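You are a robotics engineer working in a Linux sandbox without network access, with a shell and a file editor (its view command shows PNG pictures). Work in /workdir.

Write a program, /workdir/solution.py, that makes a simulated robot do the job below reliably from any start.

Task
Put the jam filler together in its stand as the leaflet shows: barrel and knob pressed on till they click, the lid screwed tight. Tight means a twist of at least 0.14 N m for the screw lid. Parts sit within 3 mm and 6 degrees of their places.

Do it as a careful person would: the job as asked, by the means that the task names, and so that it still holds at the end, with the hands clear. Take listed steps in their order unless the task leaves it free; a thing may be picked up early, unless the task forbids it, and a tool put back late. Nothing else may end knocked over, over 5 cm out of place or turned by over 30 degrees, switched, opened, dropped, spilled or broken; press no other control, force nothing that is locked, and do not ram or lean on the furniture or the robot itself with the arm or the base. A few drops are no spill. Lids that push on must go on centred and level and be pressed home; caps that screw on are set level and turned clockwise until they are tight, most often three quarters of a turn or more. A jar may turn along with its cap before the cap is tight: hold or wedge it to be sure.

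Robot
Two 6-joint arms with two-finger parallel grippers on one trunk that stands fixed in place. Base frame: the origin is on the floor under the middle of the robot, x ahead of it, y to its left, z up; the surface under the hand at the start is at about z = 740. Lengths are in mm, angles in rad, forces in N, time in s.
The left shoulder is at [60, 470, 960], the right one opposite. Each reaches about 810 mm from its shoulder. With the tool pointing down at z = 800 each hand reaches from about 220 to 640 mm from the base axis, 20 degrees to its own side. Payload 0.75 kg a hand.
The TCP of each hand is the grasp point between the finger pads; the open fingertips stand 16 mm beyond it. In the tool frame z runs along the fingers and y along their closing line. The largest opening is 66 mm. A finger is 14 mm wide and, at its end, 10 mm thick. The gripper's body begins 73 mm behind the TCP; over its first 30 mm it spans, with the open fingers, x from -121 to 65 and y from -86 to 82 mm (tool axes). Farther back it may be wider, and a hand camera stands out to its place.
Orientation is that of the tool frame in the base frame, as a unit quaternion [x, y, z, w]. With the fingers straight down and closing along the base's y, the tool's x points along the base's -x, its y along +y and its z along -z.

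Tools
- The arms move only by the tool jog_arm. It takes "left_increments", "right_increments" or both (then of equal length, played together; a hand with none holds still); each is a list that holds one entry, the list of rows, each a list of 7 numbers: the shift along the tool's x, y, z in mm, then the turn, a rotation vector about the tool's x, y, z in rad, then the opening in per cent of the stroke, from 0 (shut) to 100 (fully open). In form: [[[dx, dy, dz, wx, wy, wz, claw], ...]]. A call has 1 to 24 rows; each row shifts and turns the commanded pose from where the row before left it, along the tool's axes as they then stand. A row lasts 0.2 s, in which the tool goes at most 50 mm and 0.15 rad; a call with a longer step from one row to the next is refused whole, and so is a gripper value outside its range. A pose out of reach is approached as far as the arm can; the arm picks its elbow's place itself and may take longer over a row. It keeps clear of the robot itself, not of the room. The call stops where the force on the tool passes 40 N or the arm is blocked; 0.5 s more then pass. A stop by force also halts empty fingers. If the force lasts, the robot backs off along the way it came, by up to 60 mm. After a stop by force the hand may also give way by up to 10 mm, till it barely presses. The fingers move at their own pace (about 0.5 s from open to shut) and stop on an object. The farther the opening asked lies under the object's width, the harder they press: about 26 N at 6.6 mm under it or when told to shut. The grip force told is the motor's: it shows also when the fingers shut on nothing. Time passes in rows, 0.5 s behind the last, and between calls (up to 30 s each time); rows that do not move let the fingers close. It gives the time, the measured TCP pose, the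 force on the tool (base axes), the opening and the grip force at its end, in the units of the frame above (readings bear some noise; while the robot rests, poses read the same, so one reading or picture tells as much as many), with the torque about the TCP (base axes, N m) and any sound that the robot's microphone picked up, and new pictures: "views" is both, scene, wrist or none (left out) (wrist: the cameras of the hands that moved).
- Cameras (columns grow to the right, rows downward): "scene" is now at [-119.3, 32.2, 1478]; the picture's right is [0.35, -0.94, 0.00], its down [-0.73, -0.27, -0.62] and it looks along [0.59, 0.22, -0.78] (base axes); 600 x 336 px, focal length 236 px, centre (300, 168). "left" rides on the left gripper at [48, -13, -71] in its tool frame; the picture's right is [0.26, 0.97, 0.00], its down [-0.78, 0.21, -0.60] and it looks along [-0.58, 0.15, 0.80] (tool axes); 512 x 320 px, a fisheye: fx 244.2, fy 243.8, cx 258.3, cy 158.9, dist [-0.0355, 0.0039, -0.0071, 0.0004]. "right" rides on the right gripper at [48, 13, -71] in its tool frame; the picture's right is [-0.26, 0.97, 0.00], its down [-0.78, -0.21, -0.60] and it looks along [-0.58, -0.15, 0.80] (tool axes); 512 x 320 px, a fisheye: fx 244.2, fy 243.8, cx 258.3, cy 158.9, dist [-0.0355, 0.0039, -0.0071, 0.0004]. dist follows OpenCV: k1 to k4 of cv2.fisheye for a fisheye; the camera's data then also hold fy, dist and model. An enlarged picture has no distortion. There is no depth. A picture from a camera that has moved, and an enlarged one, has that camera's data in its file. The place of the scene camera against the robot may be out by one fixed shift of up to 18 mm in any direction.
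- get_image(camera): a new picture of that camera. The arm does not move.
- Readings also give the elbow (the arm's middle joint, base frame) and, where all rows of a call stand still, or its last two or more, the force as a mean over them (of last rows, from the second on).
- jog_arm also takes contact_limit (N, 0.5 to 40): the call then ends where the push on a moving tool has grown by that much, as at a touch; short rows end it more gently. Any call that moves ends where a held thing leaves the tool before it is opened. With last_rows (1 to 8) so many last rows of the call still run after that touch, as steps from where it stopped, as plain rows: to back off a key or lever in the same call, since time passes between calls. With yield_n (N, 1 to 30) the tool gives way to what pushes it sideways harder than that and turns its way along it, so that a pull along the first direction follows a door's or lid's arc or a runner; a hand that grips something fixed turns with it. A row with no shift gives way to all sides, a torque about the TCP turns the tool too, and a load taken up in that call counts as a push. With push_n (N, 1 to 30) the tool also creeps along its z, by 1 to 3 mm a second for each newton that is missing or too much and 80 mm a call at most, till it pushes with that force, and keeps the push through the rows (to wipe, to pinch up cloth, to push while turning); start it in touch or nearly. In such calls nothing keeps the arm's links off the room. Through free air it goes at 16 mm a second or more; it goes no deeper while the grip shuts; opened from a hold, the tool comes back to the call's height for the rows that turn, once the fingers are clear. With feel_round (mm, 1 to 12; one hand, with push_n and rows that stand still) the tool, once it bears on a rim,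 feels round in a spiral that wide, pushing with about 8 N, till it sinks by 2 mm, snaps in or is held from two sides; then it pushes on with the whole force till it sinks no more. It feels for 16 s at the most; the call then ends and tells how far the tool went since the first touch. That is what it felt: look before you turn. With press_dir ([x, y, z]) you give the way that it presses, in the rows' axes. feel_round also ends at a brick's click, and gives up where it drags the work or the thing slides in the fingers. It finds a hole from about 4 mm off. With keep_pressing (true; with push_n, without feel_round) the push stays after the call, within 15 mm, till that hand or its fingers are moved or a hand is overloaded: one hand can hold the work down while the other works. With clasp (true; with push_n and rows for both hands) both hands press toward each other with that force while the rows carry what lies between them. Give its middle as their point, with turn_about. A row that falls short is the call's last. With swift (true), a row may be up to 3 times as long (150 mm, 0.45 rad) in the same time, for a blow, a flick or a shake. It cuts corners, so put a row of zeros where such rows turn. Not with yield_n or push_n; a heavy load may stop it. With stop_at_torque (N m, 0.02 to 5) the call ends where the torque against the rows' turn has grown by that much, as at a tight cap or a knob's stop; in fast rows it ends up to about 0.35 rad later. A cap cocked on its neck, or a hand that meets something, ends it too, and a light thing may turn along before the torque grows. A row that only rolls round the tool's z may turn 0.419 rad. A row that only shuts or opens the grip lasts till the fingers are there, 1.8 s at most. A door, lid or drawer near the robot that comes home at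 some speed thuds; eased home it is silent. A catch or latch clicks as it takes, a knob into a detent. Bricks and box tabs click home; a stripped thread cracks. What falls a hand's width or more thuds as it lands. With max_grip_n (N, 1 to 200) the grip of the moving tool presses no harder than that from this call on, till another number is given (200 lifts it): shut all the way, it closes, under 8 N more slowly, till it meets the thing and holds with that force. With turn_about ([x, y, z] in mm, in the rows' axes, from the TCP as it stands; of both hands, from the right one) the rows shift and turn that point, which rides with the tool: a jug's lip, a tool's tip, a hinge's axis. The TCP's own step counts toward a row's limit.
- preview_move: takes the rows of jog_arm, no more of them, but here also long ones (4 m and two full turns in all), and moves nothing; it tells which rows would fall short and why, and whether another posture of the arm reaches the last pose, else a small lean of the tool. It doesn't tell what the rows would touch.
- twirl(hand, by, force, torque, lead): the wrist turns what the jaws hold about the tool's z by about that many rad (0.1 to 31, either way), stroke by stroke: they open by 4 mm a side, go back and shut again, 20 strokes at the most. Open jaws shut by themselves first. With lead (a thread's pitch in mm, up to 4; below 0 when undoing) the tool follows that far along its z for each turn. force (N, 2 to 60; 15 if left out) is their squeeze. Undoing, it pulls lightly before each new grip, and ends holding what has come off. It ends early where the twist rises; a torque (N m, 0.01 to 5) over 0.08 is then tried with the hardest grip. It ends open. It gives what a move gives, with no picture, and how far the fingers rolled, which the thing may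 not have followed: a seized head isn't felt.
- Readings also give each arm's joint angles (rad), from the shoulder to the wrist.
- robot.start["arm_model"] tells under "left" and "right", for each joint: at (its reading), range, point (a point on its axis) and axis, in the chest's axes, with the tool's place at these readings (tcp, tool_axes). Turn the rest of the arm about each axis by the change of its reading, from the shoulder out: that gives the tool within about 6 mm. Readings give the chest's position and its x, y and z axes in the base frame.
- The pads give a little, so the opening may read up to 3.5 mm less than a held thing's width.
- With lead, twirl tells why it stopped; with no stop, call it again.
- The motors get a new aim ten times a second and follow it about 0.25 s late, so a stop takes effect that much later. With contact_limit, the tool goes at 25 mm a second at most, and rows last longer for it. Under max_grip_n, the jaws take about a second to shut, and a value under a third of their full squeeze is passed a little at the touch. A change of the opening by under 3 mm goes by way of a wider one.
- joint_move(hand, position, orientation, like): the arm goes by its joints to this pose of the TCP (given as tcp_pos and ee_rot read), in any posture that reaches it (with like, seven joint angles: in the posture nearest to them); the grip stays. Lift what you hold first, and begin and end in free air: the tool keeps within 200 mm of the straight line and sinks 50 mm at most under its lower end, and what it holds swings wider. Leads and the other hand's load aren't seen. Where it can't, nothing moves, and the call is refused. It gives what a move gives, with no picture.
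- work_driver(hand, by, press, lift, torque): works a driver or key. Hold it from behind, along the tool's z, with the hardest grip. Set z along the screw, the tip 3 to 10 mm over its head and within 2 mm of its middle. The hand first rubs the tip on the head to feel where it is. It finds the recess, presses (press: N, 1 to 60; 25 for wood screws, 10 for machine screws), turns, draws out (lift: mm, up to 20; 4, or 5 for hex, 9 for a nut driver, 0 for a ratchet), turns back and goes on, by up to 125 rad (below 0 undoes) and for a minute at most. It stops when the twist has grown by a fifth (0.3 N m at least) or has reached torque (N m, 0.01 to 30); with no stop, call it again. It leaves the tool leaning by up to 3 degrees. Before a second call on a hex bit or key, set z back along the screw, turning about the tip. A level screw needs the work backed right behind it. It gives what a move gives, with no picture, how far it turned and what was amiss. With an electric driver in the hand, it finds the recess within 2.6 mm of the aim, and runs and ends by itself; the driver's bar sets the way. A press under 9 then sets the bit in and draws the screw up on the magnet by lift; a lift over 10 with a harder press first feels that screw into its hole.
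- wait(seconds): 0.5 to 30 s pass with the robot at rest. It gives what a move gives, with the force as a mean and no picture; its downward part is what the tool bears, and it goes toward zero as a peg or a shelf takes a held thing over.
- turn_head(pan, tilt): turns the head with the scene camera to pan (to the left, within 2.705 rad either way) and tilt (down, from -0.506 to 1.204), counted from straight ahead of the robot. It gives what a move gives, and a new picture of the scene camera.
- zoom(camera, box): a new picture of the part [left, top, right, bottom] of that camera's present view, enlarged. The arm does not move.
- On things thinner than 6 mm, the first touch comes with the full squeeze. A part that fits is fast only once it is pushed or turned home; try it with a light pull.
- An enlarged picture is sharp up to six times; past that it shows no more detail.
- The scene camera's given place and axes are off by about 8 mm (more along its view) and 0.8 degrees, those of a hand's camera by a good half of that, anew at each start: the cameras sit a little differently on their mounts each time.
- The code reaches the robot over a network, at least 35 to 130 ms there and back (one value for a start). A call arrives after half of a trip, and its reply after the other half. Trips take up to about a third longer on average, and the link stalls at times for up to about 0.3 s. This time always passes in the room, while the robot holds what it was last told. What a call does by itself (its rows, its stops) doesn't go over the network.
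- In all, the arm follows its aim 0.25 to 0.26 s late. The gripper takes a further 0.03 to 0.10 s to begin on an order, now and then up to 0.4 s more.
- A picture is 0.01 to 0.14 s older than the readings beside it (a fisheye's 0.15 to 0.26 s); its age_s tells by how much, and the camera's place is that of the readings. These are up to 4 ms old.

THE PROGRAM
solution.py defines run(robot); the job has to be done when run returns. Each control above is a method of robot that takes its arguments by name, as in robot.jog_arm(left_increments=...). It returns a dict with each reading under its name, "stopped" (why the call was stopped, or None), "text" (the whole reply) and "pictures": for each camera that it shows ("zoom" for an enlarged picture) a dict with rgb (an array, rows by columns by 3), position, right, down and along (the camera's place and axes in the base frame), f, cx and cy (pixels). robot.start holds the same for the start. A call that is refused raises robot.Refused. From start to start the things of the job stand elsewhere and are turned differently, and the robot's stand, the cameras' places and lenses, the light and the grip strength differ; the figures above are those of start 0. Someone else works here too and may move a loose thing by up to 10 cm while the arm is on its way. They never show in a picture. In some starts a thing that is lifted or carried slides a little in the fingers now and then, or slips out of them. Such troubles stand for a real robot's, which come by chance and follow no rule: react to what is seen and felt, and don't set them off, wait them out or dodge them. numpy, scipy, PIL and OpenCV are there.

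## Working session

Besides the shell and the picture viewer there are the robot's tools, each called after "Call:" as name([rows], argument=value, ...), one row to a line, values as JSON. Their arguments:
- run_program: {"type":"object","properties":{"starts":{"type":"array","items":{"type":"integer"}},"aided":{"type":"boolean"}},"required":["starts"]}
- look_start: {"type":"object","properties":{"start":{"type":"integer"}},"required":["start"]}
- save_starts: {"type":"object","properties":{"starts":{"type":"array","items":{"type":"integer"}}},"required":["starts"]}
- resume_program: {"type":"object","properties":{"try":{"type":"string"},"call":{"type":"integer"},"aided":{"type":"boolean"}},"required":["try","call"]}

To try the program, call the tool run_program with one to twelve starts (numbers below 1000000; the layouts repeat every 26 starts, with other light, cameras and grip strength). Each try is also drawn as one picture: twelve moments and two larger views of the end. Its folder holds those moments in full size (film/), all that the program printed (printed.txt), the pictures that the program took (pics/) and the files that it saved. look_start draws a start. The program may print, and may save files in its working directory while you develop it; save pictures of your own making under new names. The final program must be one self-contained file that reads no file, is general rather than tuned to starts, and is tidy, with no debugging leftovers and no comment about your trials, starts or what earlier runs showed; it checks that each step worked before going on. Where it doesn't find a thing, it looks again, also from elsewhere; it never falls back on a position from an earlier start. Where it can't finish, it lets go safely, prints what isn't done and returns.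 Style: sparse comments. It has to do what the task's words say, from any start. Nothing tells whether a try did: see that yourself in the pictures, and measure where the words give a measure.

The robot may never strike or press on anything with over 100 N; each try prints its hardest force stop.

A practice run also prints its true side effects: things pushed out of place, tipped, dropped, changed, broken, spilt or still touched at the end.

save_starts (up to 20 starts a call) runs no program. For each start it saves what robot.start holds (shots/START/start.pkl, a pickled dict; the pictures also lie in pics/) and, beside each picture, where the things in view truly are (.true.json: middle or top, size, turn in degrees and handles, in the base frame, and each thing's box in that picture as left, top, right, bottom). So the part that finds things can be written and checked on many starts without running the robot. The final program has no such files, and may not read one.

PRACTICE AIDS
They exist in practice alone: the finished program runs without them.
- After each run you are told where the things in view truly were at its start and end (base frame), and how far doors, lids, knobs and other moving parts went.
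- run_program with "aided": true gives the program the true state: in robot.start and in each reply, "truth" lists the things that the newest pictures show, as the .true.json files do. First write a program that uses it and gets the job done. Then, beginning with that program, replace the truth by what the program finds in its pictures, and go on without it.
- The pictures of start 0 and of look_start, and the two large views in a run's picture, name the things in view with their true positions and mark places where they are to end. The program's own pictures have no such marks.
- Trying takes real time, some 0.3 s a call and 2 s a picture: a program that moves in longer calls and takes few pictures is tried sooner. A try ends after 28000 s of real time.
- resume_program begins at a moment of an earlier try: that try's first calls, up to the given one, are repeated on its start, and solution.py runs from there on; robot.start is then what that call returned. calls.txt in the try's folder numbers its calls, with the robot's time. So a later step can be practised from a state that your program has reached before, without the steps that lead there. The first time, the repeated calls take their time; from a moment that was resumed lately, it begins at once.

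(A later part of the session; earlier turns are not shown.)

```bash
cd /workdir && grep -v '^#' runs/051_start233/log.txt | cut -c1-200 | head -150
```

```text
 survey board 0.73 [510.7 154.7 758.9]
 survey stand 0.78 [ 561.5 -142.1  754.7]
 survey knob 0.87 (array([523.6,  58.1, 760.6]), 0)
 survey collar 0.82 (array([501.2, 265.5, 755.1]), 0)
 survey piston 0.85 (array([389.5, 328.4, 796.6]), 0)
   lid as is 0.80 flipped 0.41
 survey lid 0.80 (array([410. , 178.4, 757.1]), 14)
 survey nozzle 0.73 (array([605.4, 142.2, 790.1]), 1)
 survey barrel 0.63 (array([569.3, 345.9, 780.7]), 2)
 gauge right 0.63 [-1.1 -1.2 -2.2]
 calibrate right 0.81 [-30.2   2.8   1.8] [-0.1 -1.6  0.2]
 adjust [-0.2  0.1 -0.1  0.9  1.2  0.1  0.  -0.   0.   0.  -0.  -0. ] [-11.5  -1.4 -10.4] [ 0.   0.7 -0.1] cost 1.6
 gauge right 0.85 [-1.5 -1.8 -0.4]
 calibrate right 0.82 [-3.9  1.5  1.3] [0.7 0.6 0.3]
 adjust [-0.5  0.1  0.1  0.8  0.8 -0.8 -0.   0.  -0.  -0.  -0.   0. ] [-11.7  -2.7 -10.2] [-0.   0.7 -0.1] cost 2.8
 gauge right 0.80 [-1.  -0.4 -2.3]
 calibrate right 0.79 [ 1.2 -0.3  0.6] [-0.5 -0.2 -0.1]
 adjust [-0.3  0.1  0.2  0.9  0.6 -0.5  0.  -0.  -0.  -0.  -0.  -0. ] [-11.7  -1.4 -10.5] [ 0.   0.7 -0.1] cost 3.2
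 gauge left 0.74 [-0.9 -0.7 -1.3]
 calibrate left 0.74 [  7.6 -10.4   7.1] [-2.5 -1.2  4.4]
 adjust [-0.1  0.1  0.3  0.9  0.6 -0.4  0.   0.2 -0.1  0.8  2.3  3.1] [-13.3  -0.7 -11. ] [-0.1  0.7  0.1] cost 4.6
 gauge left 0.87 [-2.1 -1.2 -1. ]
 calibrate left 0.80 [-2.9 -3.6  0.8] [-0.7  0.  -0.3]
 adjust [ 0.1  0.1  0.3  0.9  0.6 -0.4  0.5  0.1 -0.1  0.5  2.6  3.9] [-14.9   0.5 -10.1] [-0.1  0.8  0.1] cost 5.7
 gauge left 0.74 [-0.4 -1.3 -1.4]
 calibrate left 0.78 [ 1.6  1.6 -0.5] [ 0.2 -0.1  0.1]
 adjust [ 0.2  0.1  0.3  0.9  0.6 -0.5  0.4 -0.  -0.   0.5  2.7  3.8] [-15.1   0.7 -10.3] [-0.1  0.8  0.1] cost 6.0
 adjust [ 0.2  0.1  0.3  0.9  0.6 -0.5  0.4 -0.  -0.   0.5  2.7  3.7] [-15.1   0.8 -10.4] [-0.1  0.8  0.1] cost 6.0
 FLIP knob False (np.int64(1), np.int64(0), np.int64(23)) 50.0 1.5813072729984436 1.568646373402153
 sight knob 0.76 [ 3.3 -0.9  0.7] tilt 0.8 hover 0.6
 sight knob 0.72 [-0.7 -0.1  0.4] tilt 0.4 hover 1.2
 gripped 36.3 force 33.0
 load 0.80 [-1.6 -0.  -0.6] [-0.2 -1.6  0.1]
   lowered to 0.7 [0.4 0.3] [-1.9  2.3  6. ]
   press 0 0.3 [0.4 0.1] [ 2.1 -3.9 -1.6] -1.74 0.01 
 FLIP knob True (np.int64(0), np.int64(0), np.int64(8)) -100.0 2.8461583466474734 2.2230051646180966
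   flat 0.82 free 0.84 tilt 60.1
 sight knob 0.84 [-3.2 -0.3 -2.2] tilt 60.5 hover -2.4
   flat 0.68 free 0.71 tilt 59.9
 sight knob 0.71 [ 0.1 -0.2  0.8] tilt 60.3 hover -1.6
 gripped 36.1 force 33.7
 NOTE refused [0.8 0.8 1.1 0.4 0.6 2.5] [ 1.   0.7  1.4 -1.   0.6  1.7]
 load 0.79 [-2.9  0.6  0.7] [ 0.1  0.2 -0.7]
   lowered to -1.1 [1.  0.3] [-4.8 -5.4  6. ]
   press 0 0.3 [ 0.5 -1. ] [-1.1 -0.5 -3. ] 1.96 0.10 
 FLIP lid False (np.int64(1), np.int64(0), np.int64(23)) 50.0 1.5132881018498185 5.489189660924084
 sight lid 0.78 [-0.3 -2.2  1. ] tilt 11.6 hover 1.4
   lid as is 0.78 flipped 0.59
 sight lid 0.73 [-0.2 -0.2 -0.1] tilt 12.4 hover 1.1
   lid as is 0.73 flipped 0.45
 gripped 52.4 force 33.7
 load 0.66 [ 0.  -0.4 -0.3] [ 0.1  0.2 -0.1]
   lowered to 2.4 [ 1.2 -0.3] [-4.5  4.   6.6]
   press 0 0.2 [ 0.5 -0.3] [ 3.5 -2.6 -2.6] -1.25 -0.02 
 FLIP lid True (np.int64(0), np.int64(0), np.int64(32)) 140.0 3.1791587769735954 4.905365584302913
   flat 0.73 free 0.73 tilt 90.0
 sight lid 0.73 [11.8  1.  -0.8] tilt 90.0 hover -0.8
   lid as is 0.73 flipped 0.59
   flat 0.72 free 0.72 tilt 90.2
 sight lid 0.72 [-0.3  0.1  0.1] tilt 90.1 hover -0.7
   lid as is 0.72 flipped 0.51
 gripped 52.6 force 33.0
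 NOTE refused [ 0.7  1.   0.8  0.9  0.9 -1.3] [ 1.   0.9  1.  -0.4  0.6 -2.6]
 load 0.87 [1.6 0.9 2.8] [ 1.  -2.5  0.8]
   lowered to -0.2 [2.4 2.2] [-0.1  1.3  8.4]
   press 0 0.1 [ 0.4 -0.1] [0.4 1.2 2.7] -2.32 -0.07 
 FLIPPED
 survey board 0.78 [484.3 154.3 739.5]
 survey stand 0.77 [ 536.4 -140.6  735.8]
 survey knob 0.82 (array([473.9, -13.2, 751.9]), 179)
 survey collar 0.83 (array([458.3, 257.9, 755.1]), 1)
 survey piston 0.84 (array([351.9, 321.3, 796.6]), 0)
   lid as is 0.71 flipped 0.67
 survey lid 0.72 (array([478. ,  86.1, 760.1]), 180)
 survey nozzle 0.75 (array([558.8, 138. , 790. ]), 1)
 survey barrel 0.62 (array([527.2, 339.3, 780.2]), 0)
 checkpoint flipped 210
 checkpoint calibrated 210
 plan nozzle: left grip 0 lean -30 cost 1.6+1.4+12.3 (array([483.9, -54.7, 743.1]), array([-0.9,  0.2,  0.3]))
 sight nozzle 0.77 [0.5 1.2 1.7] tilt 0.7 hover 1.7
 sight nozzle 0.85 [-0.5 -0.2 -0.1] tilt 0.3 hover 1.6
 gripped 50.3 force 33.5
 TROUBLE the nozzle is not properly between the fingers
 checkpoint trouble 223
 survey board 0.79 [484.4 154.3 739.4]
 survey stand 0.77 [ 536.4 -140.6  735.8]
 survey knob 0.82 (array([473.8, -13.2, 751.9]), 178)
 survey collar 0.83 (array([458.3, 258. , 755.1]), 1)
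 survey piston 0.84 (array([351.9, 321.3, 796.6]), 0)
   lid as is 0.71 flipped 0.67
 survey lid 0.73 (array([478. ,  86.1, 760.1]), 180)
 survey nozzle 0.65 (array([654.8, 164.2, 757.9]), 69)
   on the stand? 0.32 [ 532.3 -138.3  779.6]
 survey barrel 0.62 (array([527.1, 339.2, 780.2]), 0)
 plan nozzle: left grip 0 lean -40 cost 6.7+0.6+13.5 (array([479.4, -55.3, 743.2]), array([-0.8,  0.5,  0.3]))
   flat 0.84 free 0.84 tilt 69.2
 sight nozzle 0.84 [2.  1.3 0. ] tilt 69.2 hover 0.4
   flat 0.86 free 0.86 tilt 69.0
 sight nozzle 0.86 [ 0.1 -0.   0.2] tilt 69.1 hover 0.6
 gripped 50.2 force 32.8
 load 0.90 [ 0.8 -0.1 -0.3] [ 0.3 -0.1  0.2]
   lowered to 1.1 [ 0.4 -2.3] [ 1.4 -1.6  8.3]
   press 0 0.4 [ 0.5 -0.1] [-1.2  0.4  1.1] -0.90 0.05 
 checkpoint nozzle 264
 plan nozzle: right grip 0 lean 40 cost 2.8+3.7+0.0 None
   flat 0.69 free 0.69 tilt 69.5
 sight nozzle 0.69 [-0.4  4.1 -1.3] tilt 69.5 hover -1.3
   flat 0.68 free 0.68 tilt 69.4
 sight nozzle 0.68 [-0.3 -0.3  0.4] tilt 69.4 hover -1.0
 gripped 50.4 force 32.4
 load 0.78 [0.9 0.2 4.9] [0.  0.1 0.2]
 assembly 0.75 [-0.4 -0.7 -1.1] tilt 0.4
 TROUBLE the right arm was stopped (stopped in row 1 (right hand): the held thing left the tool; the commanded pose is now the measured one)
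 checkpoint trouble 292
 survey board 0.80 [484.5 154.4 739.2]
 survey stand 0.63 [ 536.7 -140.7  735.4]
 survey knob 0.82 (array([473.9, -13.2, 751.9]), 179)
 survey collar 0.83 (array([458.4, 258. , 755.1]), 1)
 survey piston 0.84 (array([351.9, 321.3, 796.6]), 0)
   lid as is 0.72 flipped 0.67
 survey lid 0.72 (array([478. ,  86.1, 760.1]), 179)
 survey nozzle 0.48 None
   on the stand? 0.77 [ 532.2 -139.8  765. ]
 survey barrel 0.62 (array([527.1, 339.2, 780.2]), 0)
 assembly 0.79 [-0.2  0.5 -0.2] tilt 0.3
 inspect nozzle 0.73 [-0.   0.5 -0.1] tilt 0.2
 plan barrel: left grip 0 lean 10 cost 0.0+0.1+4.1 (array([374., -12., 740.]), array([0., 0., 1.]))
 sight barrel 0.71 [-5.2  0.5  0.2] tilt 0.5 hover 0.2
 sight barrel 0.73 [ 0.5 -0.5  0.5] tilt 0.4 hover 0.8
 gripped 44.9 force 33.1
 load 0.78 [ 1.7  0.4 -0.9] [-0.2  0.6 -0.9]
   lowered to 1.8 [ 1.  -2.7] [ 2.1 -3.2 11. ]
   press 0 0.2 [-0.1  0.4] [ 1.4 -1.2 -2.6] -0.00 0.01 
 checkpoint barrel 339
 plan barrel: right grip 0 lean 10 cost 0.0+0.1+0.0 None
 sight barrel 0.71 [-4.3  0.2  0.4] tilt 0.3 hover 0.3
 sight barrel 0.78 [-0.6 -0.1 -0.1] tilt 0.4 hover 0.1
 gripped 44.9 force 32.7
 load 0.79 [-0.6  0.9  0.6] [-0.4 -0.5  0.3]
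 assembly 0.72 [ 0.3 -0.5 -0.5] tilt 0.5
 load 0.79 [ 0.1 -0.2  0.3] [0.2 0.  0.1]
 assembly 0.71 [-0.1  0.2 -0.2] tilt 0.6
 miss [-0.8 -0.7  1.5]
   lowered to 6.0 [0.5 0.2] [-0.9 -0.1  8.7]
 checkpoint barrel_lowered 375
   press 5 4.3 [-0.2 -0.2] [-0.1  1.4  8.5] -0.08 -0.02 
   press 9 1.8 [-0.7 -0.6] [ 1.8  1.7 10. ] -0.09 -0.02 
   press 12 0.5 [-0.9 -0.9] [ 4.5  3.3 18.9] -0.09 0.01 
   press 15 0.3 [-0.8 -0.9] [ 2.6  3.4 22.3] -0.09 0.04 
   press 18 -0.1 [-0.8 -0.5] [ 3.9  3.1 24. ] -0.09 -0.02 
```

```bash
cd /workdir && grep -v '^#' runs/051_start233/log.txt | cut -c1-200 | sed -n 150,330p; cat runs/051_start233/printed.txt | head -40
```

```text
   press 18 -0.1 [-0.8 -0.5] [ 3.9  3.1 24. ] -0.09 -0.02 
   press 21 -1.4 [-0.6 -0.6] [ 8.9  5.4 26.3] -0.08 0.00 
   press 24 -2.6 [-1.1 -0.6] [ 3.9  2.7 26.2] -0.08 -0.12 
   press 0 1.8 [ 0.6 -0.2] [-4.2 -3.1 -2.7] -0.08 0.01 
 checkpoint barrel 387
 assembly 0.73 [ 0.4 -0.2 -0.2] tilt 0.0
 inspect barrel 0.74 [-0.1  0.6  0.3] tilt 1.5
 plan piston: left grip 0 lean 10 cost 0.1+0.1+5.8 (array([374., -12., 740.]), array([0., 0., 1.]))
 sight piston 0.81 [-4.3 -0.6  0.7] tilt 0.4 hover 0.6
 sight piston 0.76 [ 0.4 -0.3 -0. ] tilt 0.4 hover 0.6
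 gripped 8.3 force 33.1
 load 0.81 [-0.8  0.3  1.1] [-0.2 -1.2 -0.2]
   lowered to 1.1 [ 0.6 -1.1] [ 1.6 -1.7  4.8]
   press 0 0.2 [-0.1 -0.1] [ 1.8 -3.2 -2.1] -0.01 -0.02 
 checkpoint piston 418
 plan piston: right grip 0 lean 20 cost 0.1+1.7+0.0 None
 sight piston 0.73 [-4.4  0.3  0.3] tilt 0.4 hover 0.1
 sight piston 0.69 [-0.7 -0.7 -0.8] tilt 1.3 hover -1.0
 gripped 8.4 force 33.0
 load 0.79 [-1.2  0.4  0.1] [ 0.2 -1.5 -0. ]
 assembly 0.68 [ 0.1 -0.4  0.4] tilt 0.8
   parts 0.74 [ 0.2  0.1 -0. ] tilt 1.3
 load 0.77 [ 0.5  0.3 -0. ] [-0.1  0.3  0.1]
 assembly 0.67 [-0.5  0.3 -1.9] tilt 0.8
   parts 0.67 [ 0.1 -0.   0.4] tilt 1.2
 miss [-0.6 -0.3  3. ]
   lowered to -0.5 [-0.   0.3] [-4.  -2.2  7.5]
 checkpoint piston_lowered 472
   press 0 0.1 [ 0.2 -0.7] [ 4.7  3.5 -0.3] -0.11 -0.03 
 checkpoint piston 477
 assembly 0.64 [ 0.1 -0.2 -0.3] tilt 0.8
   parts 0.73 [-0.1 -0.1  0.5] tilt 1.2
 inspect piston 0.78 [ 0.1 -1.2 -0.7] tilt 1.1
 plan lid: left grip 0 lean -130 cost 1.8+4.1+24.3 (array([431.5,  77.5, 776. ]), array([-0.9, -0.5,  0. ]))
 sight lid 0.79 [ 1.  -0.9  1.3] tilt 179.8 hover 1.3
   lid as is 0.79 flipped 0.62
 sight first 0.62
 sight lid 0.62 [ 0.4  0.1 -0.5] tilt 178.3 hover 0.6
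   lid as is 0.62 flipped 0.50
 gripped 52.9 force 32.8
 load 0.59 [-4.8  0.9  8.9] [ 0.3 -0.4 -0.3]
   lowered to -9.3 [ 0.1 -0.4] [-6.8  4.9  5.7]
   press 0 0.5 [0.8 0.3] [ 7.  -4.9 -3.3] -0.88 -0.06 
 checkpoint lid 516
 plan lid: right grip 0 lean -30 cost 2.9+1.6+6.0 (array([386., -48., 740.]), array([0., 0., 1.]))
   flat 0.74 free 0.74 tilt 90.3
 sight lid 0.74 [-5.9  6.5 -0.5] tilt 90.2 hover -0.5
   lid as is 0.74 flipped 0.32
   flat 0.68 free 0.68 tilt 88.6
 sight lid 0.68 [ 1.6  0.  -0.2] tilt 89.6 hover -0.8
   lid as is 0.67 flipped 0.37
 gripped 52.9 force 33.0
 load 0.76 [ 0.9  1.5 -2.2] [-3.3  0.1 -1.9]
   lowered to 1.3 [1.1 0.8] [-5.1 -5.1  6.2]
   press 0 -0.2 [0.6 1.4] [-2.1 -2.5  2.1] 1.62 0.02 
 checkpoint lid 548
 plan lid: right grip 0 lean 20 cost 0.2+2.0+0.0 None
   tight route -6.980911438789491
 sight lid 0.83 [-2.1  0.4 -0.2] tilt 0.6 hover -0.5
   lid as is 0.83 flipped 0.39
 sight lid 0.76 [-0.1 -0.1  0.5] tilt 0.8 hover -0.0
   lid as is 0.76 flipped 0.35
 gripped 52.7 force 33.1
 load 0.73 [ 0.9  0.5 -1.3] [-0.  -0.3 -0. ]
 assembly 0.67 [ 0.2 -0.1 -0.6] tilt 0.5
   parts 0.66 [-0.5 -0.2  0.6] tilt 1.2
 load 0.65 [ 0.1 -0.1  0.2] [-0.   0.  -0.1]
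 assembly 0.66 [-0.6  0.3 -0.9] tilt 1.1
   parts 0.70 [-0.1 -0.   0.2] tilt 1.2
 miss [-0.5 -0.6  0.8]
   lowered to 6.6 [ 0.6 -0.1] [1.  0.1 5.8]
 checkpoint lid_lowered 586
   press 0 0.5 [-0.5 -0.3] [6.1 3.5 0.7] -0.12 0.06 
 checkpoint lid 591
 assembly 0.74 [0.8 0.  0.1] tilt 0.3
   parts 0.73 [-0. -0.  0.] tilt 0.3
 inspect lid 0.75 [-0.1  0.4  6.4] tilt 0.1
   lid as is 0.75 flipped 0.40
 stroke right pitch 8 span 13
 sight lid 0.79 [-0.6  0.3 -0.3] tilt 0.4 hover 156.7
   lid as is 0.79 flipped 0.40
 sight lid 0.72 [ 0.7 -0.2 -0.3] tilt 0.4 hover 156.4
   lid as is 0.72 flipped 0.31
   lowered to -0.5 [ 0.2 -0.2] [-0.1  0.4  8. ]
   press 4 -0.6 [ 0.3 -0.1] [-5.3 -3.3  5.6] -1.32 -0.04 
   press 10 -0.6 [0.7 0.1] [ 2.   0.5 15.1] -1.32 0.00 
   press 10 -0.8 [0.3 0. ] [ 8.   4.9 11. ] -0.73 0.07 
   press 10 -0.9 [-0.5 -1. ] [ 9.2  5.3 10.8] -0.11 0.01 
   press 10 -1.4 [-0.3 -0.5] [-2.6 -3.7 12.9] 0.53 0.02 
   press 10 -1.8 [-0.3 -0.4] [-4.  -3.5 12.5] 1.13 0.04 
   press 10 -2.0 [-0.1 -0.1] [-5.3 -6.4 13. ] 1.33 0.05 
   press 0 -1.5 [-1.1 -0.6] [ 2.1  0.6 -1.2] 1.34 0.06 
 sight lid 0.73 [-0.1 -0.3 -1.6] tilt 0.1 hover 155.0
   lid as is 0.73 flipped 0.39
   lowered to -0.0 [2.1 0.5] [ 6.9  3.9 10.3]
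   press 4 -0.1 [ 0.6 -0.1] [-6.6 -3.6  0.7] -1.33 -0.02 
   press 10 0.2 [0.7 0.1] [ 9.2  5.2 16.7] -1.32 0.05 
   press 10 0.2 [-0.3 -1.4] [8.6 5.6 7.2] -0.73 0.03 
   press 10 -0.8 [ 0.8 -0.8] [ 6.6  4.9 17.8] -0.11 0.04 
   press 10 -1.1 [ 0.4 -0.6] [-1.4 -1.5 10. ] 0.53 0.08 
   press 10 -1.5 [ 0.1 -0.5] [-5.4 -4.5 10.1] 1.13 0.04 
   press 10 -1.6 [ 0.3 -0.4] [-5.2 -4.5  8.3] 1.33 0.04 
   press 0 -1.4 [1.2 0.5] [ 2.3  1.6 10.8] 1.34 0.02 
 sight lid 0.71 [ 1.1 -0.1 -1.4] tilt 0.2 hover 153.5
   lid as is 0.71 flipped 0.29
   lowered to 0.0 [1.2 0.2] [4.6 3.3 6.2]
   press 4 -0.2 [ 0.5 -0.1] [-5.7 -2.7  7.4] -1.32 -0.02 
   press 10 -0.2 [-0.4 -0.3] [-6.6 -2.9 14.1] -1.32 -0.01 
   press 10 -0.4 [-1.2 -0.1] [5.  3.5 9.8] -0.73 0.10 
   press 10 -0.6 [-1.7  0.5] [ 4.2  3.7 12.8] -0.10 0.07 
   press 10 -1.3 [-1.7  1.1] [-9.5 -6.9 15. ] 0.53 0.04 
   press 10 -1.6 [-1.6  1.9] [-9.7 -5.1 14.1] 1.13 0.04 
   press 10 -1.6 [-1.6  2.2] [-7.8 -3.5 14.3] 1.33 0.05 
   press 0 -1.4 [-1.1  2.3] [-10.8  -5.8   3.9] 1.34 0.02 
 sight lid 0.71 [-0.1  0.8 -1. ] tilt 0.2 hover 152.6
   lid as is 0.71 flipped 0.31
   lowered to -0.6 [-1.9 -0.3] [ 0.3  1.3 13.6]
   press 4 -0.6 [-2.  -0.3] [-7.  -3.2  5.4] -1.32 -0.04 
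   press 10 -0.4 [-0.7 -0.3] [ 7.5  5.1 19.9] -1.32 -0.01 
   press 10 -0.8 [-1.3 -0.4] [8.  4.8 9.7] -0.73 0.07 
   press 10 -1.1 [-1.2 -0.5] [ 8.4  4.2 10.7] -0.10 0.03 
   press 10 -1.5 [-1.3 -0.4] [-5.8 -5.1 13.7] 0.53 0.05 
   press 10 -1.8 [-1.2  0.1] [-5.2 -4.7 13.4] 1.14 0.06 
   press 10 -2.0 [-0.7 -0.4] [-4.4 -3.3 14.5] 1.34 0.04 
   press 0 -1.7 [-0.3  0. ] [-8.4 -5.2  2. ] 1.34 0.02 
 sight lid 0.72 [-0.9 -0.5 -1.2] tilt 0.1 hover 151.4
   lid as is 0.72 flipped 0.29
   lowered to -0.6 [0.1 0.4] [ 7.7  2.3 15.1]
   press 4 -0.6 [-0.3  0.1] [-4.4 -2.2  6.4] -1.32 -0.02 
   press 10 -0.4 [-1.1 -0.1] [ 2.   1.6 15. ] -1.33 -0.05 
   press 10 -0.4 [-0.3  0.3] [ 8.   6.3 10. ] -0.74 0.05 
   press 10 -0.8 [-0.4 -0.2] [9.7 6.2 9.3] -0.11 0.05 
   press 10 -1.4 [-0.1 -0.5] [-1.  -1.1 12.2] 0.53 0.06 
   press 10 -1.7 [-0.  -0.2] [-4.9 -5.7 12.4] 1.13 0.20 
   press 20 -1.8 [ 0.2 -0.4] [-3.  -4.6 20.6] 1.22 0.29 
   press 20 -1.8 [ 0.3 -0.8] [-3.6 -4.  21.1] 1.32 0.27 
   press 0 -1.4 [ 0.6 -0.6] [ 4.8  2.9 11.2] 1.33 0.08 
 sight lid 0.71 [ 0.4 -0.8 -1.1] tilt 0.1 hover 150.4
   lid as is 0.71 flipped 0.39
   lowered to -0.6 [0.5 0. ] [ 0.5 -0.1  8.5]
   press 4 -0.5 [ 0.2 -0.2] [-7.6 -2.9  1.4] -1.33 -0.01 
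   press 10 -0.7 [-0.  -0.1] [-3.7 -0.8 14.8] -1.33 0.00 
   press 20 -1.0 [0.6 0.8] [ 7.5  3.7 30. ] -1.25 0.29 
   press 0 4.1 [ 0.7 -0.5] [-3.2 -1.5 -3.8] -1.23 0.03 
 tight after 136 twist 0.24 idle 0.04
 assembly 0.72 [ 0.3  0.  -0.3] tilt 0.2
   parts 0.67 [ 0.4  0.3 -0.6] tilt 0.1
 inspect lid 0.80 [0.2 0.8 1.1] tilt 0.4
 plan collar: left grip 0 lean 10 cost 0.1+0.3+5.9 (array([386.,   0., 740.]), array([0., 0., 1.]))
 sight collar 0.93 [-3.3 -0.6  0.6] tilt 0.1 hover 0.7
 sight collar 0.87 [ 0.3 -0.2  0.1] tilt 0.3 hover 0.8
 gripped 26.4 force 32.7
 load 0.82 [ 1.5  0.4 -1.4] [-0.   0.4 -0.1]
   lowered to 1.1 [ 2.2 -3.5] [ 0.8 -1.5 12.4]
   press 0 0.1 [ 0.3 -0.2] [-3.7  5.5  1.9] 0.03 -0.01 
 checkpoint collar 779
 plan collar: right grip 0 lean 20 cost 0.2+1.9+0.0 None
 sight collar 0.91 [-4.8 -0.  -0. ] tilt 0.5 hover -0.2
 sight collar 0.87 [-0.2 -0.   0.5] tilt 0.4 hover 0.3
 gripped 26.6 force 32.9
 load 0.83 [0.9 0.5 1.2] [-0.  -0.3  0. ]
 assembly 0.70 [-0.7  0.   0.1] tilt 0.3
   parts 0.75 [ 0.   0.1 -0.1] tilt 0.4
 load 0.81 [ 0.  -0.2  0.2] [ 0.1 -0.  -0. ]
 assembly 0.67 [-0.2 -0.  -0.1] tilt 0.3
   parts 0.70 [-0.1  0.1  0. ] tilt 0.5
 miss [-0.2 -0.9  2.1]
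   lowered to -0.8 [ 0.5 -0.3] [ 0.9 -0.6  8.1]
 checkpoint collar_lowered 822
   press 0 0.1 [ 0.  -0.1] [-2.2 -1.7  4.2] -0.09 0.00 
 checkpoint collar 827
 assembly 0.68 [ 0.3 -0.3  0.5] tilt 0.1
   parts 0.66 [ 0.   0.  -0.1] tilt 0.2
 inspect collar 0.77 [-0.1 -1.8 -2. ] tilt 0.4
 plan knob: right grip 1 lean 140 cost 5.2+4.7+19.0 (array([465.9,  48.7, 765.7]), array([0.3, 0.9, 0.1]))
 sight knob 0.81 [-3.7 -0.2 -1.1] tilt 179.0 hover -1.0
 sight knob 0.84 [ 0.1 -0.3  0.6] tilt 179.1 hover -0.4
 gripped 21.6 force 33.0
 load 0.83 [-1.4  0.4  0.3] [1.1 0.9 1. ]
   lowered to -1.7 [0.9 2. ] [-2.2 -3.4  5.6]
   press 0 1.4 [1.1 0.1] [ 2.5  2.2 -2.2] -2.30 -0.11 
Looking again for the nozzle, as the nozzle is not properly between the fingers.
Looking again for the nozzle, as the right arm was stopped (stopped in row 1 (right hand): the held thing left the tool; the commanded pose is now the measured one).
The lid is tight at 0.24 N m.
Planning anew, as the knob lies otherwise than it seemed.
The knob clicked home.
The jam filler is put together.
```

```bash
cd /workdir && cat src/80_job.py
```

```text
# ---------------------------------------------------------------- taking and putting down

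class Replan(Trouble):
    """A part was found again, but not as expected."""


class Handler(Workplace):
    def sight(self, arm, part, radius):
        """The part's pose as the hand's camera has it."""
        view = arm.look([cloud(apply(part.pose, part.shape.centre), 0.9 * part.shape.reach + 0.7 * radius)])
        others = arm.screens() + self.counter.bodies([part])
        T, quality = view.find(part.shape, part.pose, radius, others, slack=(radius, 0.15))
        if quality < 0.66 and not self.counter.is_mounted(part):
            log(f"sight first {quality:.2f}")  # DBG
            places = [(apply(part.pose, part.heart), radius + 15)]
            other, match = Overview(view, self.counter, arm.screens()).find_at(part, places, 0.7)
            if match > quality + 0.04:
                T, quality = view.find(part.shape, other, 3, others, slack=(radius, 0.15))
        if abs(angle(T[:3, 2], Z) - part.lying) < deg(14) and np.ptp(self.counter.ground(apply(T, part.rims))) == 0:
            flat, match = view.find(part.shape, tilted(T, part.lying, part.heart), 8, others, (radius, (0.01, 0.01, 0.15)))
            log(f"  flat {match:.2f} free {quality:.2f} tilt {np.degrees(angle(T[:3, 2], Z)):.1f}")  # DBG
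            if match > quality - 0.1:
                T, quality = flat, max(match, quality)
        log(f"sight {part.name} {quality:.2f}", apply(T, part.shape.centre) - apply(part.pose, part.shape.centre), f"tilt {np.degrees(angle(T[:3, 2], Z)):.1f} hover {self.counter.hover(part, T):.1f}")  # DBG
        shot(view, [(part.shape, T)], f"sight {quality:.2f}", others, (part.pose, arm.hand, arm.opening))  # DBG
        if quality < 0.45:
            raise Trouble(f"the {part.name} is not where it was")
        T = part.righted(view, T, others)
        # A knob on its head can pass for an upright one that is sunk in the counter.
        if part.shape is KNOB and T[2, 2] > 0.95 and self.counter.hover(part, T) < -6:
            flipped, match = view.fit(KNOB, T @ pose(35 * Z, rot(X * np.pi)), others, slack=(3, 0.1))
            log(f"  knob flipped {match:.2f}")  # DBG
            T = flipped if match > quality - 0.15 else T
        if angle(T[:3, 2], Z) < deg(4):
            T = turned(T, swing(T[:3, 2], Z), apply(T, part.shape.centre))
        return T

    def pick(self, arm, part, grasp, hand):
        within, (height, width) = inv(hand) @ part.pose, part.grips[grasp[0]]
        self.planner.failed.append(hand[:3, :3])
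        openings = np.linspace(gape(width), width + 10, 3)
        arm.grip(max(openings, key=lambda opening: min(6, self.planner.room(arm, hand, opening, part))))
        self.travel(arm, backed(hand, STANDOFF))
        for radius, short in ((25, 8), (8, 0)):
            before, part.pose = part.pose, self.sight(arm, part, radius)
            if angle(before[:3, 2], part.pose[:3, 2]) > deg(12):
                arm.line(backed(arm.hand, STANDOFF * (short == 0)))
                raise Replan(f"the {part.name} lies otherwise than it seemed")
            hand = aimed(hand, within, part.pose)
            sunk = apply(part.pose, part.rims)[:, 2].min() + 1 - apply(hand, ((-2, 0, 16), (8.5, 0, 16)))[:, 2].min()
            log(f"  sunk {sunk:.1f}", level=2)  # DBG
            hand = shifted(hand, Z * max(0, sunk))
            arm.line(backed(hand, short))
            arm.settle(backed(hand, short), PINCH, 1.5 if short else 0.9)
        on_stand = part.pose[2, 3] > TABLE + 15 and norm((part.pose - self.counter.stand.pose)[:2, 3]) < 40
        arm.grip(0)
        arm.part, arm.grasp, arm.mishaps, part.pose = part, grasp, 0, None
        arm.held = inv(pose(Z * height) @ GRASPS[grasp[1], 0])
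        log(f"gripped {arm.opening} force {arm.reply[arm.side + '_gripper_force']}")  # DBG
        arm.feel_load()
        arm.line(shifted(arm.hand, Z * (self.counter.top - part.seat + 15 if on_stand else 35)))
        arm.feel_load()
        self.planner.failed.pop()

    def see_load(self, arm, view, radius):
        """Finds how the part sits in the fingers."""
        hand, shape, screens = arm.hand, arm.part.shape, arm.screens(with_part=False)
        T, quality = view.find(shape, hand @ arm.held, radius, screens, slack=(radius / 2, 0.15))
        if quality < 0.6:
            guesses = ([hand @ turned(arm.held, rot(Y * a), PINCH) for a in deg([0, -10, 10, -20, 20, -32, 32])]
                       + [shifted(hand @ arm.held, -Z * slide) for slide in (7, 14, 21)])
            T, quality = better((T, quality), *(view.find(shape, at, 20, screens, slack=(8, 0.15)) for at in guesses))
        log(f"load {quality:.2f}", (inv(hand) @ T - arm.held)[:3, 3], np.degrees(rotvec(inv(hand) @ T @ inv(arm.held))))  # DBG
        shot(view, [(shape, T)], f"load {quality:.2f}", screens, (hand @ arm.held, hand, arm.opening))  # DBG
        if quality < 0.4:
            raise Trouble(f"the {arm.part.name} cannot be made out in the fingers")
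        arm.held = inv(hand) @ T
        likeness = np.cos(LEANS - np.arctan2(-arm.held[0, 2], -arm.held[2, 2]))
        if likeness[arm.grasp[1]] < np.cos(deg(16)):
            arm.grasp = arm.grasp[0], likeness.argmax()
            raise Replan(f"the {arm.part.name} has turned in the fingers")

    def load_points(self, arm, radius):
        rims = apply(arm.hand @ arm.held, arm.part.rims)
        return rims + radius * unit(rims - rims.mean(0))

    def release(self, arm):
        arm.press(arm.hand, 0)
        width, arm.part.pose, arm.part = arm.width, arm.hand @ arm.held, None
        arm.grip(width + 4)
        self.robot.wait(seconds=1)
        arm.grip(gape(width))
        arm.line(backed(arm.hand, STANDOFF))

    def put_down(self, arm, rest, hand):
        """Sets the load on the counter; by touch alone if it cannot be made out in the fingers."""
        part, doubt = arm.part, 8
        self.travel(arm, shifted(hand, Z * 35))
        try:
            self.see_load(arm, arm.look([self.load_points(arm, 8)]), 12)
        except Replan:
            raise
        except Trouble:
            doubt = 30
        hand = aimed(hand, arm.held, rest)
        arm.line(shifted(hand, Z * (doubt + 3)))
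        if arm.lower(hand, 10) > doubt:
            self.planner.failed.append(hand[:3, :3])
            raise Trouble(f"the {part.name} does not come down on the counter")
        self.release(arm)
        part.pose = self.counter.rocked(part, part.pose, part.lying if part.tilt > deg(45) else 0)


# ---------------------------------------------------------------- the job

class Job(Handler):
    def see_assembly(self, arm, view, T, radius, more=()):
        """The pose of the stand's axis, as given by the parts in it if there are enough of them."""
        counter = self.counter
        shape, others = counter.assembly(), arm.screens() + list(more)
        seen, quality = view.find(shape, T, radius, others, slack=(radius, (0.02, 0.02, 0.04)))
        log(f"assembly {quality:.2f}", apply(seen, shape.centre) - apply(T, shape.centre), f"tilt {np.degrees(angle(seen[:3, 2], Z)):.1f}")  # DBG
        if len(counter.built) > 1:
            shape, others, T = counter.assembly(False), others + [(STAND, seen)], seen
            seen, match = view.find(shape, seen, 4, others, slack=(2, 0.02))
            log(f"  parts {match:.2f}", apply(seen, shape.centre) - apply(T, shape.centre), f"tilt {np.degrees(angle(seen[:3, 2], Z)):.1f}")  # DBG
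            quality = max(quality, match)
        shot(view, [(shape, seen)], f"assembly {quality:.2f}", others, (T, arm.hand, arm.opening))  # DBG
        if quality < 0.42:
            raise Trouble("the stand is not where it was")
        return seen

    def outlook(self, arm, over):
        """A hand pose near this one from which the camera sees the assembly well past the load."""
        shape, T = self.counter.assembly(), self.counter.stand.pose
        ahead = unit(over[:3, 2] * (1, 1, 0))
        scores = []
        for back, side, up in itertools.product((0, 35, 70), (0, -40, 40), (0, 30)):
            hand = shifted(over, -back * ahead + side * np.cross(Z, ahead) + up * Z)
            if margin(arm.joints(hand)) > 0.03 and self.planner.gaps(arm, hand[None])[0] > 10:
                eye = apply(hand @ arm.mount, arm.lens[:3, 3])
                points = apply(T, shape.edges(apply(inv(T), eye), 6)[0])
                points = points[(abs(arm.pixels(points, hand) - (256, 160)) < (245, 150)).all(1)]
                for other, at in arm.screens(hand) + [(shape, T)]:
                    points = points[~other.hides(apply(inv(at), points), apply(inv(at), eye))]
                scores.append((len(points) * np.exp(-norm((back, side, up)) / 150), hand))
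        return max(scores, key=lambda s: s[0], default=(0, over))[1]

    def line_up(self, arm, hand, T):
        """Brings the load just over where it goes in. Gives the hand's pose for the seat, and the stand's."""
        part, top = arm.part, self.counter.top
        mouth = Z * (top - part.seat - part.entry)
        for _ in range(4):
            hand = aimed(hand, arm.held, T @ pose(Z * part.seat))
            arm.settle(shifted(hand, T[:3, 2] * (part.entry + 6)), apply(arm.held, mouth))
            view = arm.look([self.load_points(arm, 2), cloud(apply(T, Z * (top - 25)), 45)])
            self.see_load(arm, view, 5)
            T = self.see_assembly(arm, view, T, 5)
            miss = apply(inv(T) @ arm.hand @ arm.held, mouth)
            log("miss", miss - Z * (top + 6))  # DBG
            if norm(miss[:2]) < 1.2:
                break
        return aimed(hand, arm.held, T @ pose(Z * part.seat)), T

    def fit_in(self, arm, hand):
        """Sets the load on the assembly, pressing it home if it clicks."""
        counter, part = self.counter, arm.part
        clear = Z * (counter.top - part.seat + 15)
        self.travel(arm, self.outlook(arm, shifted(hand, clear + 7 * Z)))
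        self.see_load(arm, arm.look([self.load_points(arm, 8)]), 12)
        view = arm.look([cloud(apply(counter.stand.pose, Z * (counter.top - 35)), 85)])
        T = self.see_assembly(arm, view, counter.stand.pose, 25)
        counter.set_stand(T)
        self.planner.failed.append(hand[:3, :3])
        hand = aimed(hand, arm.held, T @ pose(Z * part.seat))
        arm.line(shifted(hand, clear))
        self.planner.failed.pop()
        try:
            for offset in ((0, 0, 0), (0, 0, 0), (1.5, 0, 0), (-1.5, 0, 0), (0, 1.5, 0), (0, -1.5, 0)):
                hand, T = self.line_up(arm, hand, T)
                hand = shifted(hand, offset)
                arm.heard = ""
                if arm.lower(hand, 6, -T[:3, 2]) < part.proud:
                    break
                arm.line(shifted(arm.hand, Z * 6))
            else:
                raise Trouble(f"the {part.name} does not go in")
        except Trouble:
            arm.line(shifted(hand, clear))
            raise
        checkpoint(self, part.name + "_lowered", hand=hand, arm=arm.side)  # DBG
        if part.clicks:
            self.press_home(arm, part, hand)
        self.release(arm)
        counter.set_stand(T)

    def press_home(self, arm, part, hand):
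        """Presses harder and harder till the part clicks, or the fingers slide past it."""
        for force in (5, 9, 12, 15, 18, 21, 24):
            if "snap" in arm.heard or "click" in arm.heard or arm.hand[2, 3] < hand[2, 3] - 4:
                break
            arm.press(hand, force)
        part.clicked = "snap" in arm.heard or "click" in arm.heard
        if part.clicked:
            print(f"The {part.name} clicked home.")

    def inspect(self, arm, part):
        """Looks at the part on the assembly. Gives how high it stands over its seat."""
        counter = self.counter
        view = arm.look([cloud(apply(counter.stand.pose, Z * (counter.top - 20)), 60),
                         cloud(apply(part.pose, part.shape.centre), part.shape.reach + 8)])
        T = self.see_assembly(arm, view, counter.stand.pose, 12, [(part.shape, part.pose)])
        counter.set_stand(T)
        others = arm.screens() + [(counter.assembly(), T)]
        seat = T @ pose(Z * part.seat)
        seen, quality = better(*(view.find(part.shape, shifted(seat, Z * rise), 6, others, slack=(3, 0.08))
                                 for rise in (0, 6)))
        off = apply(inv(seat) @ seen, part.shape.centre) - part.shape.centre
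        log(f"inspect {part.name} {quality:.2f}", off, f"tilt {np.degrees(angle(seen[:3, 2], T[:3, 2])):.1f}"); shot(view, [(part.shape, seen)], f"inspect {quality:.2f}", others, (seat, arm.hand, arm.opening))  # DBG
        part.pose = seen if part.clicked else part.righted(view, seen, others)
        if quality < 0.4 or not counter.is_mounted(part):
            raise Trouble(f"the {part.name} does not sit on the stand")
        return off[2]

    def push(self, arm, part, hand):
        """Presses the part home with the fingertips on its top."""
        hand = shifted(hand, part.pose[:3, 3] + Z * part.shape.height - apply(hand, (3, 0, 16)))
        arm.line(shifted(hand, Z * 12))
        arm.grip(part.pusher)
        arm.settle(shifted(hand, Z * 8), PINCH)
        arm.heard = ""
        arm.lower(hand, 14)
        self.press_home(arm, part, shifted(hand, -Z * 20))
        arm.line(shifted(hand, Z * 12))
        arm.grip(gape(part.grips[0][1]))
        arm.line(backed(arm.hand, 30))

    def screw(self, lid):
        """Turns the lid by its boss, the fingertips bearing on it so that the nozzle holds fast in the ring."""
        arm, point, hands = self.planner.stroke(lid.pose[:3, 3] + Z * 17)
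        arm.grip(40)
        at, twists, hard = len(hands) // 2, [], 0
        self.travel(arm, shifted(hands[at], Z * 8))
        for turned_by in range(0, 400, len(hands)):
            for last in (at, 0):
                arm.follow(arm.joints(moved(hands[last:at + 1][::-1], Z * 8)))
                arm.learn()
                if last == 0 or turned_by == 0:
                    lid.pose = self.sight(arm, lid, 12 if last else 6)
                    hands = moved(hands, lid.pose[:3, 3] + Z * 17 - apply(hands[0], point))
                    arm.settle(shifted(hands[last], Z * 6), point)
            arm.lower(hands[0], 8)
            arm.press(hands[0], 4)
            arm.grip(0)
            if not 16 < arm.opening < 26:
                raise Trouble("the fingers missed the lid's boss")
            at = 0
            arm.press(hands[0], 10)
            loads = [arm.force[2]]
            while at < len(hands) - 1 and not lid.clicked:
                idle = np.median(twists[:12]) if len(twists) > 3 else 0.03
                snug = turned_by + at > 150 or (len(twists) > 0 and twists[-1] > idle + 0.09)
                hard = hard + 1 if snug else 0
                at = min(at + (1 if snug else 6), len(hands) - 1)
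                arm.press(hands[at], 10 + snug * np.clip(31 - np.median(loads[-4:]), 4, 10))
                loads += [] if snug else [arm.force[2]]
                twists.append(arm.torque[2])
                twist = np.mean(twists[-3:]) - idle
                lid.clicked = hard >= 3 and twist > (0.24 if hard < 10 else 0.17)
            arm.press(hands[at], 0)
            arm.grip(40)
            arm.line(shifted(arm.hand, Z * 8))
            if lid.clicked:
                log(f"tight after {turned_by + at} twist {twist:.2f} idle {idle:.2f}")  # DBG
                print(f"The lid is tight at {twist:.2f} N m.")
                arm.follow(arm.joints(moved(hands[np.linspace(at, len(hands) // 2, 12).astype(int)], Z * 8)))
                return
        raise Trouble("the lid does not get tight")

    def finish(self, part):
        """Checks the part on the assembly, and presses or screws it home if need be."""
        counter = self.counter
        for _ in range(3):
            arm, hand = self.planner.approach(part)
            if angle(arm.hand[:3, 2], hand[:3, 2]) > deg(15) or norm((arm.hand - backed(hand, STANDOFF))[:3, 3]) > 25:
                arm.grip(gape(part.grips[0][1]))
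                self.travel(arm, backed(hand, STANDOFF))
            rise = self.inspect(arm, part)
            if part is counter.lid and not part.clicked:
                self.screw(part)
            elif rise < (2.8 if part.clicked or not part.clicks else 1.2):
                counter.built.append(part)
                counter.set_stand(counter.stand.pose)
                return
            else:
                self.push(arm, part, hand)
        raise Trouble(f"the {part.name} does not go home")

    def advance(self, part):
        """One move with the part: onto the assembly, or to a place where it can be grasped otherwise."""
        if part.pose is None and not any(arm.part for arm in self.arms):
            self.seek(part)
        if self.counter.is_mounted(part):
            return self.finish(part)
        arm, grasp, start, end, rest = self.planner.plan(part, any(arm.part and arm.mishaps > 1 for arm in self.arms))
        if not arm.part:
            self.pick(arm, part, grasp, start)
        if rest is None:
            self.fit_in(arm, end)
        else:
            self.put_down(arm, rest, end)
        checkpoint(self, part.name)  # DBG

    def get_clear(self, arm):
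        """Backs an empty hand off what it may be touching. A hand with a load keeps it."""
        arm.read(self.robot.wait(seconds=1))
        arm.mishaps += 1
        if arm.has_lost:
            arm.part = None
        if not arm.part and not self.is_parked(arm):
            arm.grip(max(arm.opening + 16, 30))
            arm.go(np.clip(arm.joints(backed(arm.hand, 45)), LOWEST, HIGHEST))

    def install(self, part):
        self.in_work, self.planner.failed, troubled, setbacks = part, [], False, 0
        for _ in range(36):
            try:
                if troubled:
                    for arm in self.arms:
                        self.get_clear(arm)
                    self.survey()
                troubled = False
                self.advance(part)
            except Replan as reason:
                log("REPLAN", reason)  # DBG
                print(f"Planning anew, as {reason}.")
            except (Trouble, self.robot.Refused) as trouble:
                log("TROUBLE", trouble); checkpoint(self, "trouble")  # DBG
                troubled, setbacks = True, setbacks + (3 if isinstance(trouble, Missing) else 1)
                if part.pose is not None:
                    part.doubted.append(apply(part.pose, part.shape.centre))
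                if setbacks > 9:
                    raise
                print(f"Looking again for the {part.name}, as {trouble}.")
            if part in self.counter.built:
                return
        raise Trouble(f"the {part.name} takes too many moves")

    def confirm(self):
        """A last look, with the hands away, at the whole filler in its stand."""
        shape, T = self.counter.assembly(), self.counter.stand.pose
        view = self.head_view(cloud(apply(T, Z * 115), 150))
        seen, quality = view.find(shape, T, 25, slack=(20, 0.02))  # DBG
        log(f"confirm {quality:.2f}", (seen - T)[:3, 3]); shot(view, [(shape, seen)], f"confirm {quality:.2f}")  # DBG
        if view.find(shape, T, 25, slack=(20, 0.02))[1] < 0.35:
            raise Trouble("the finished filler cannot be made out in the stand")

    def work(self):
        self.calibrate()
        checkpoint(self, "calibrated")  # DBG
        for part in self.counter.parts:
            self.install(part)
        for arm in self.arms:
            self.park(arm)
        self.confirm()

    def withdraw(self):
        """Puts down what is held and takes the hands away, as far as that can be done."""
        for arm in sorted(self.arms, key=lambda arm: arm.part is None):
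            for _ in range(3):
                with suppress(Trouble, self.robot.Refused):
                    self.get_clear(arm)
                    if arm.part:
                        *_, hand, rest = self.planner.plan(arm.part, aside=True)
                        self.put_down(arm, rest, hand)
                    self.park(arm)
                    break


def run(robot):
    robot = Counting(robot)  # DBG
    job = Job(robot)
    try:
        job.work()
        print("The jam filler is put together.")
        log("DONE")  # DBG
    except Exception as trouble:
        log(traceback.format_exc())  # DBG
        left = [part.name for part in job.counter.parts if part not in job.counter.built]
        print(f"Stopped, as {trouble}. Not fitted: {', '.join(left) or 'nothing'}.")
        job.withdraw()
```

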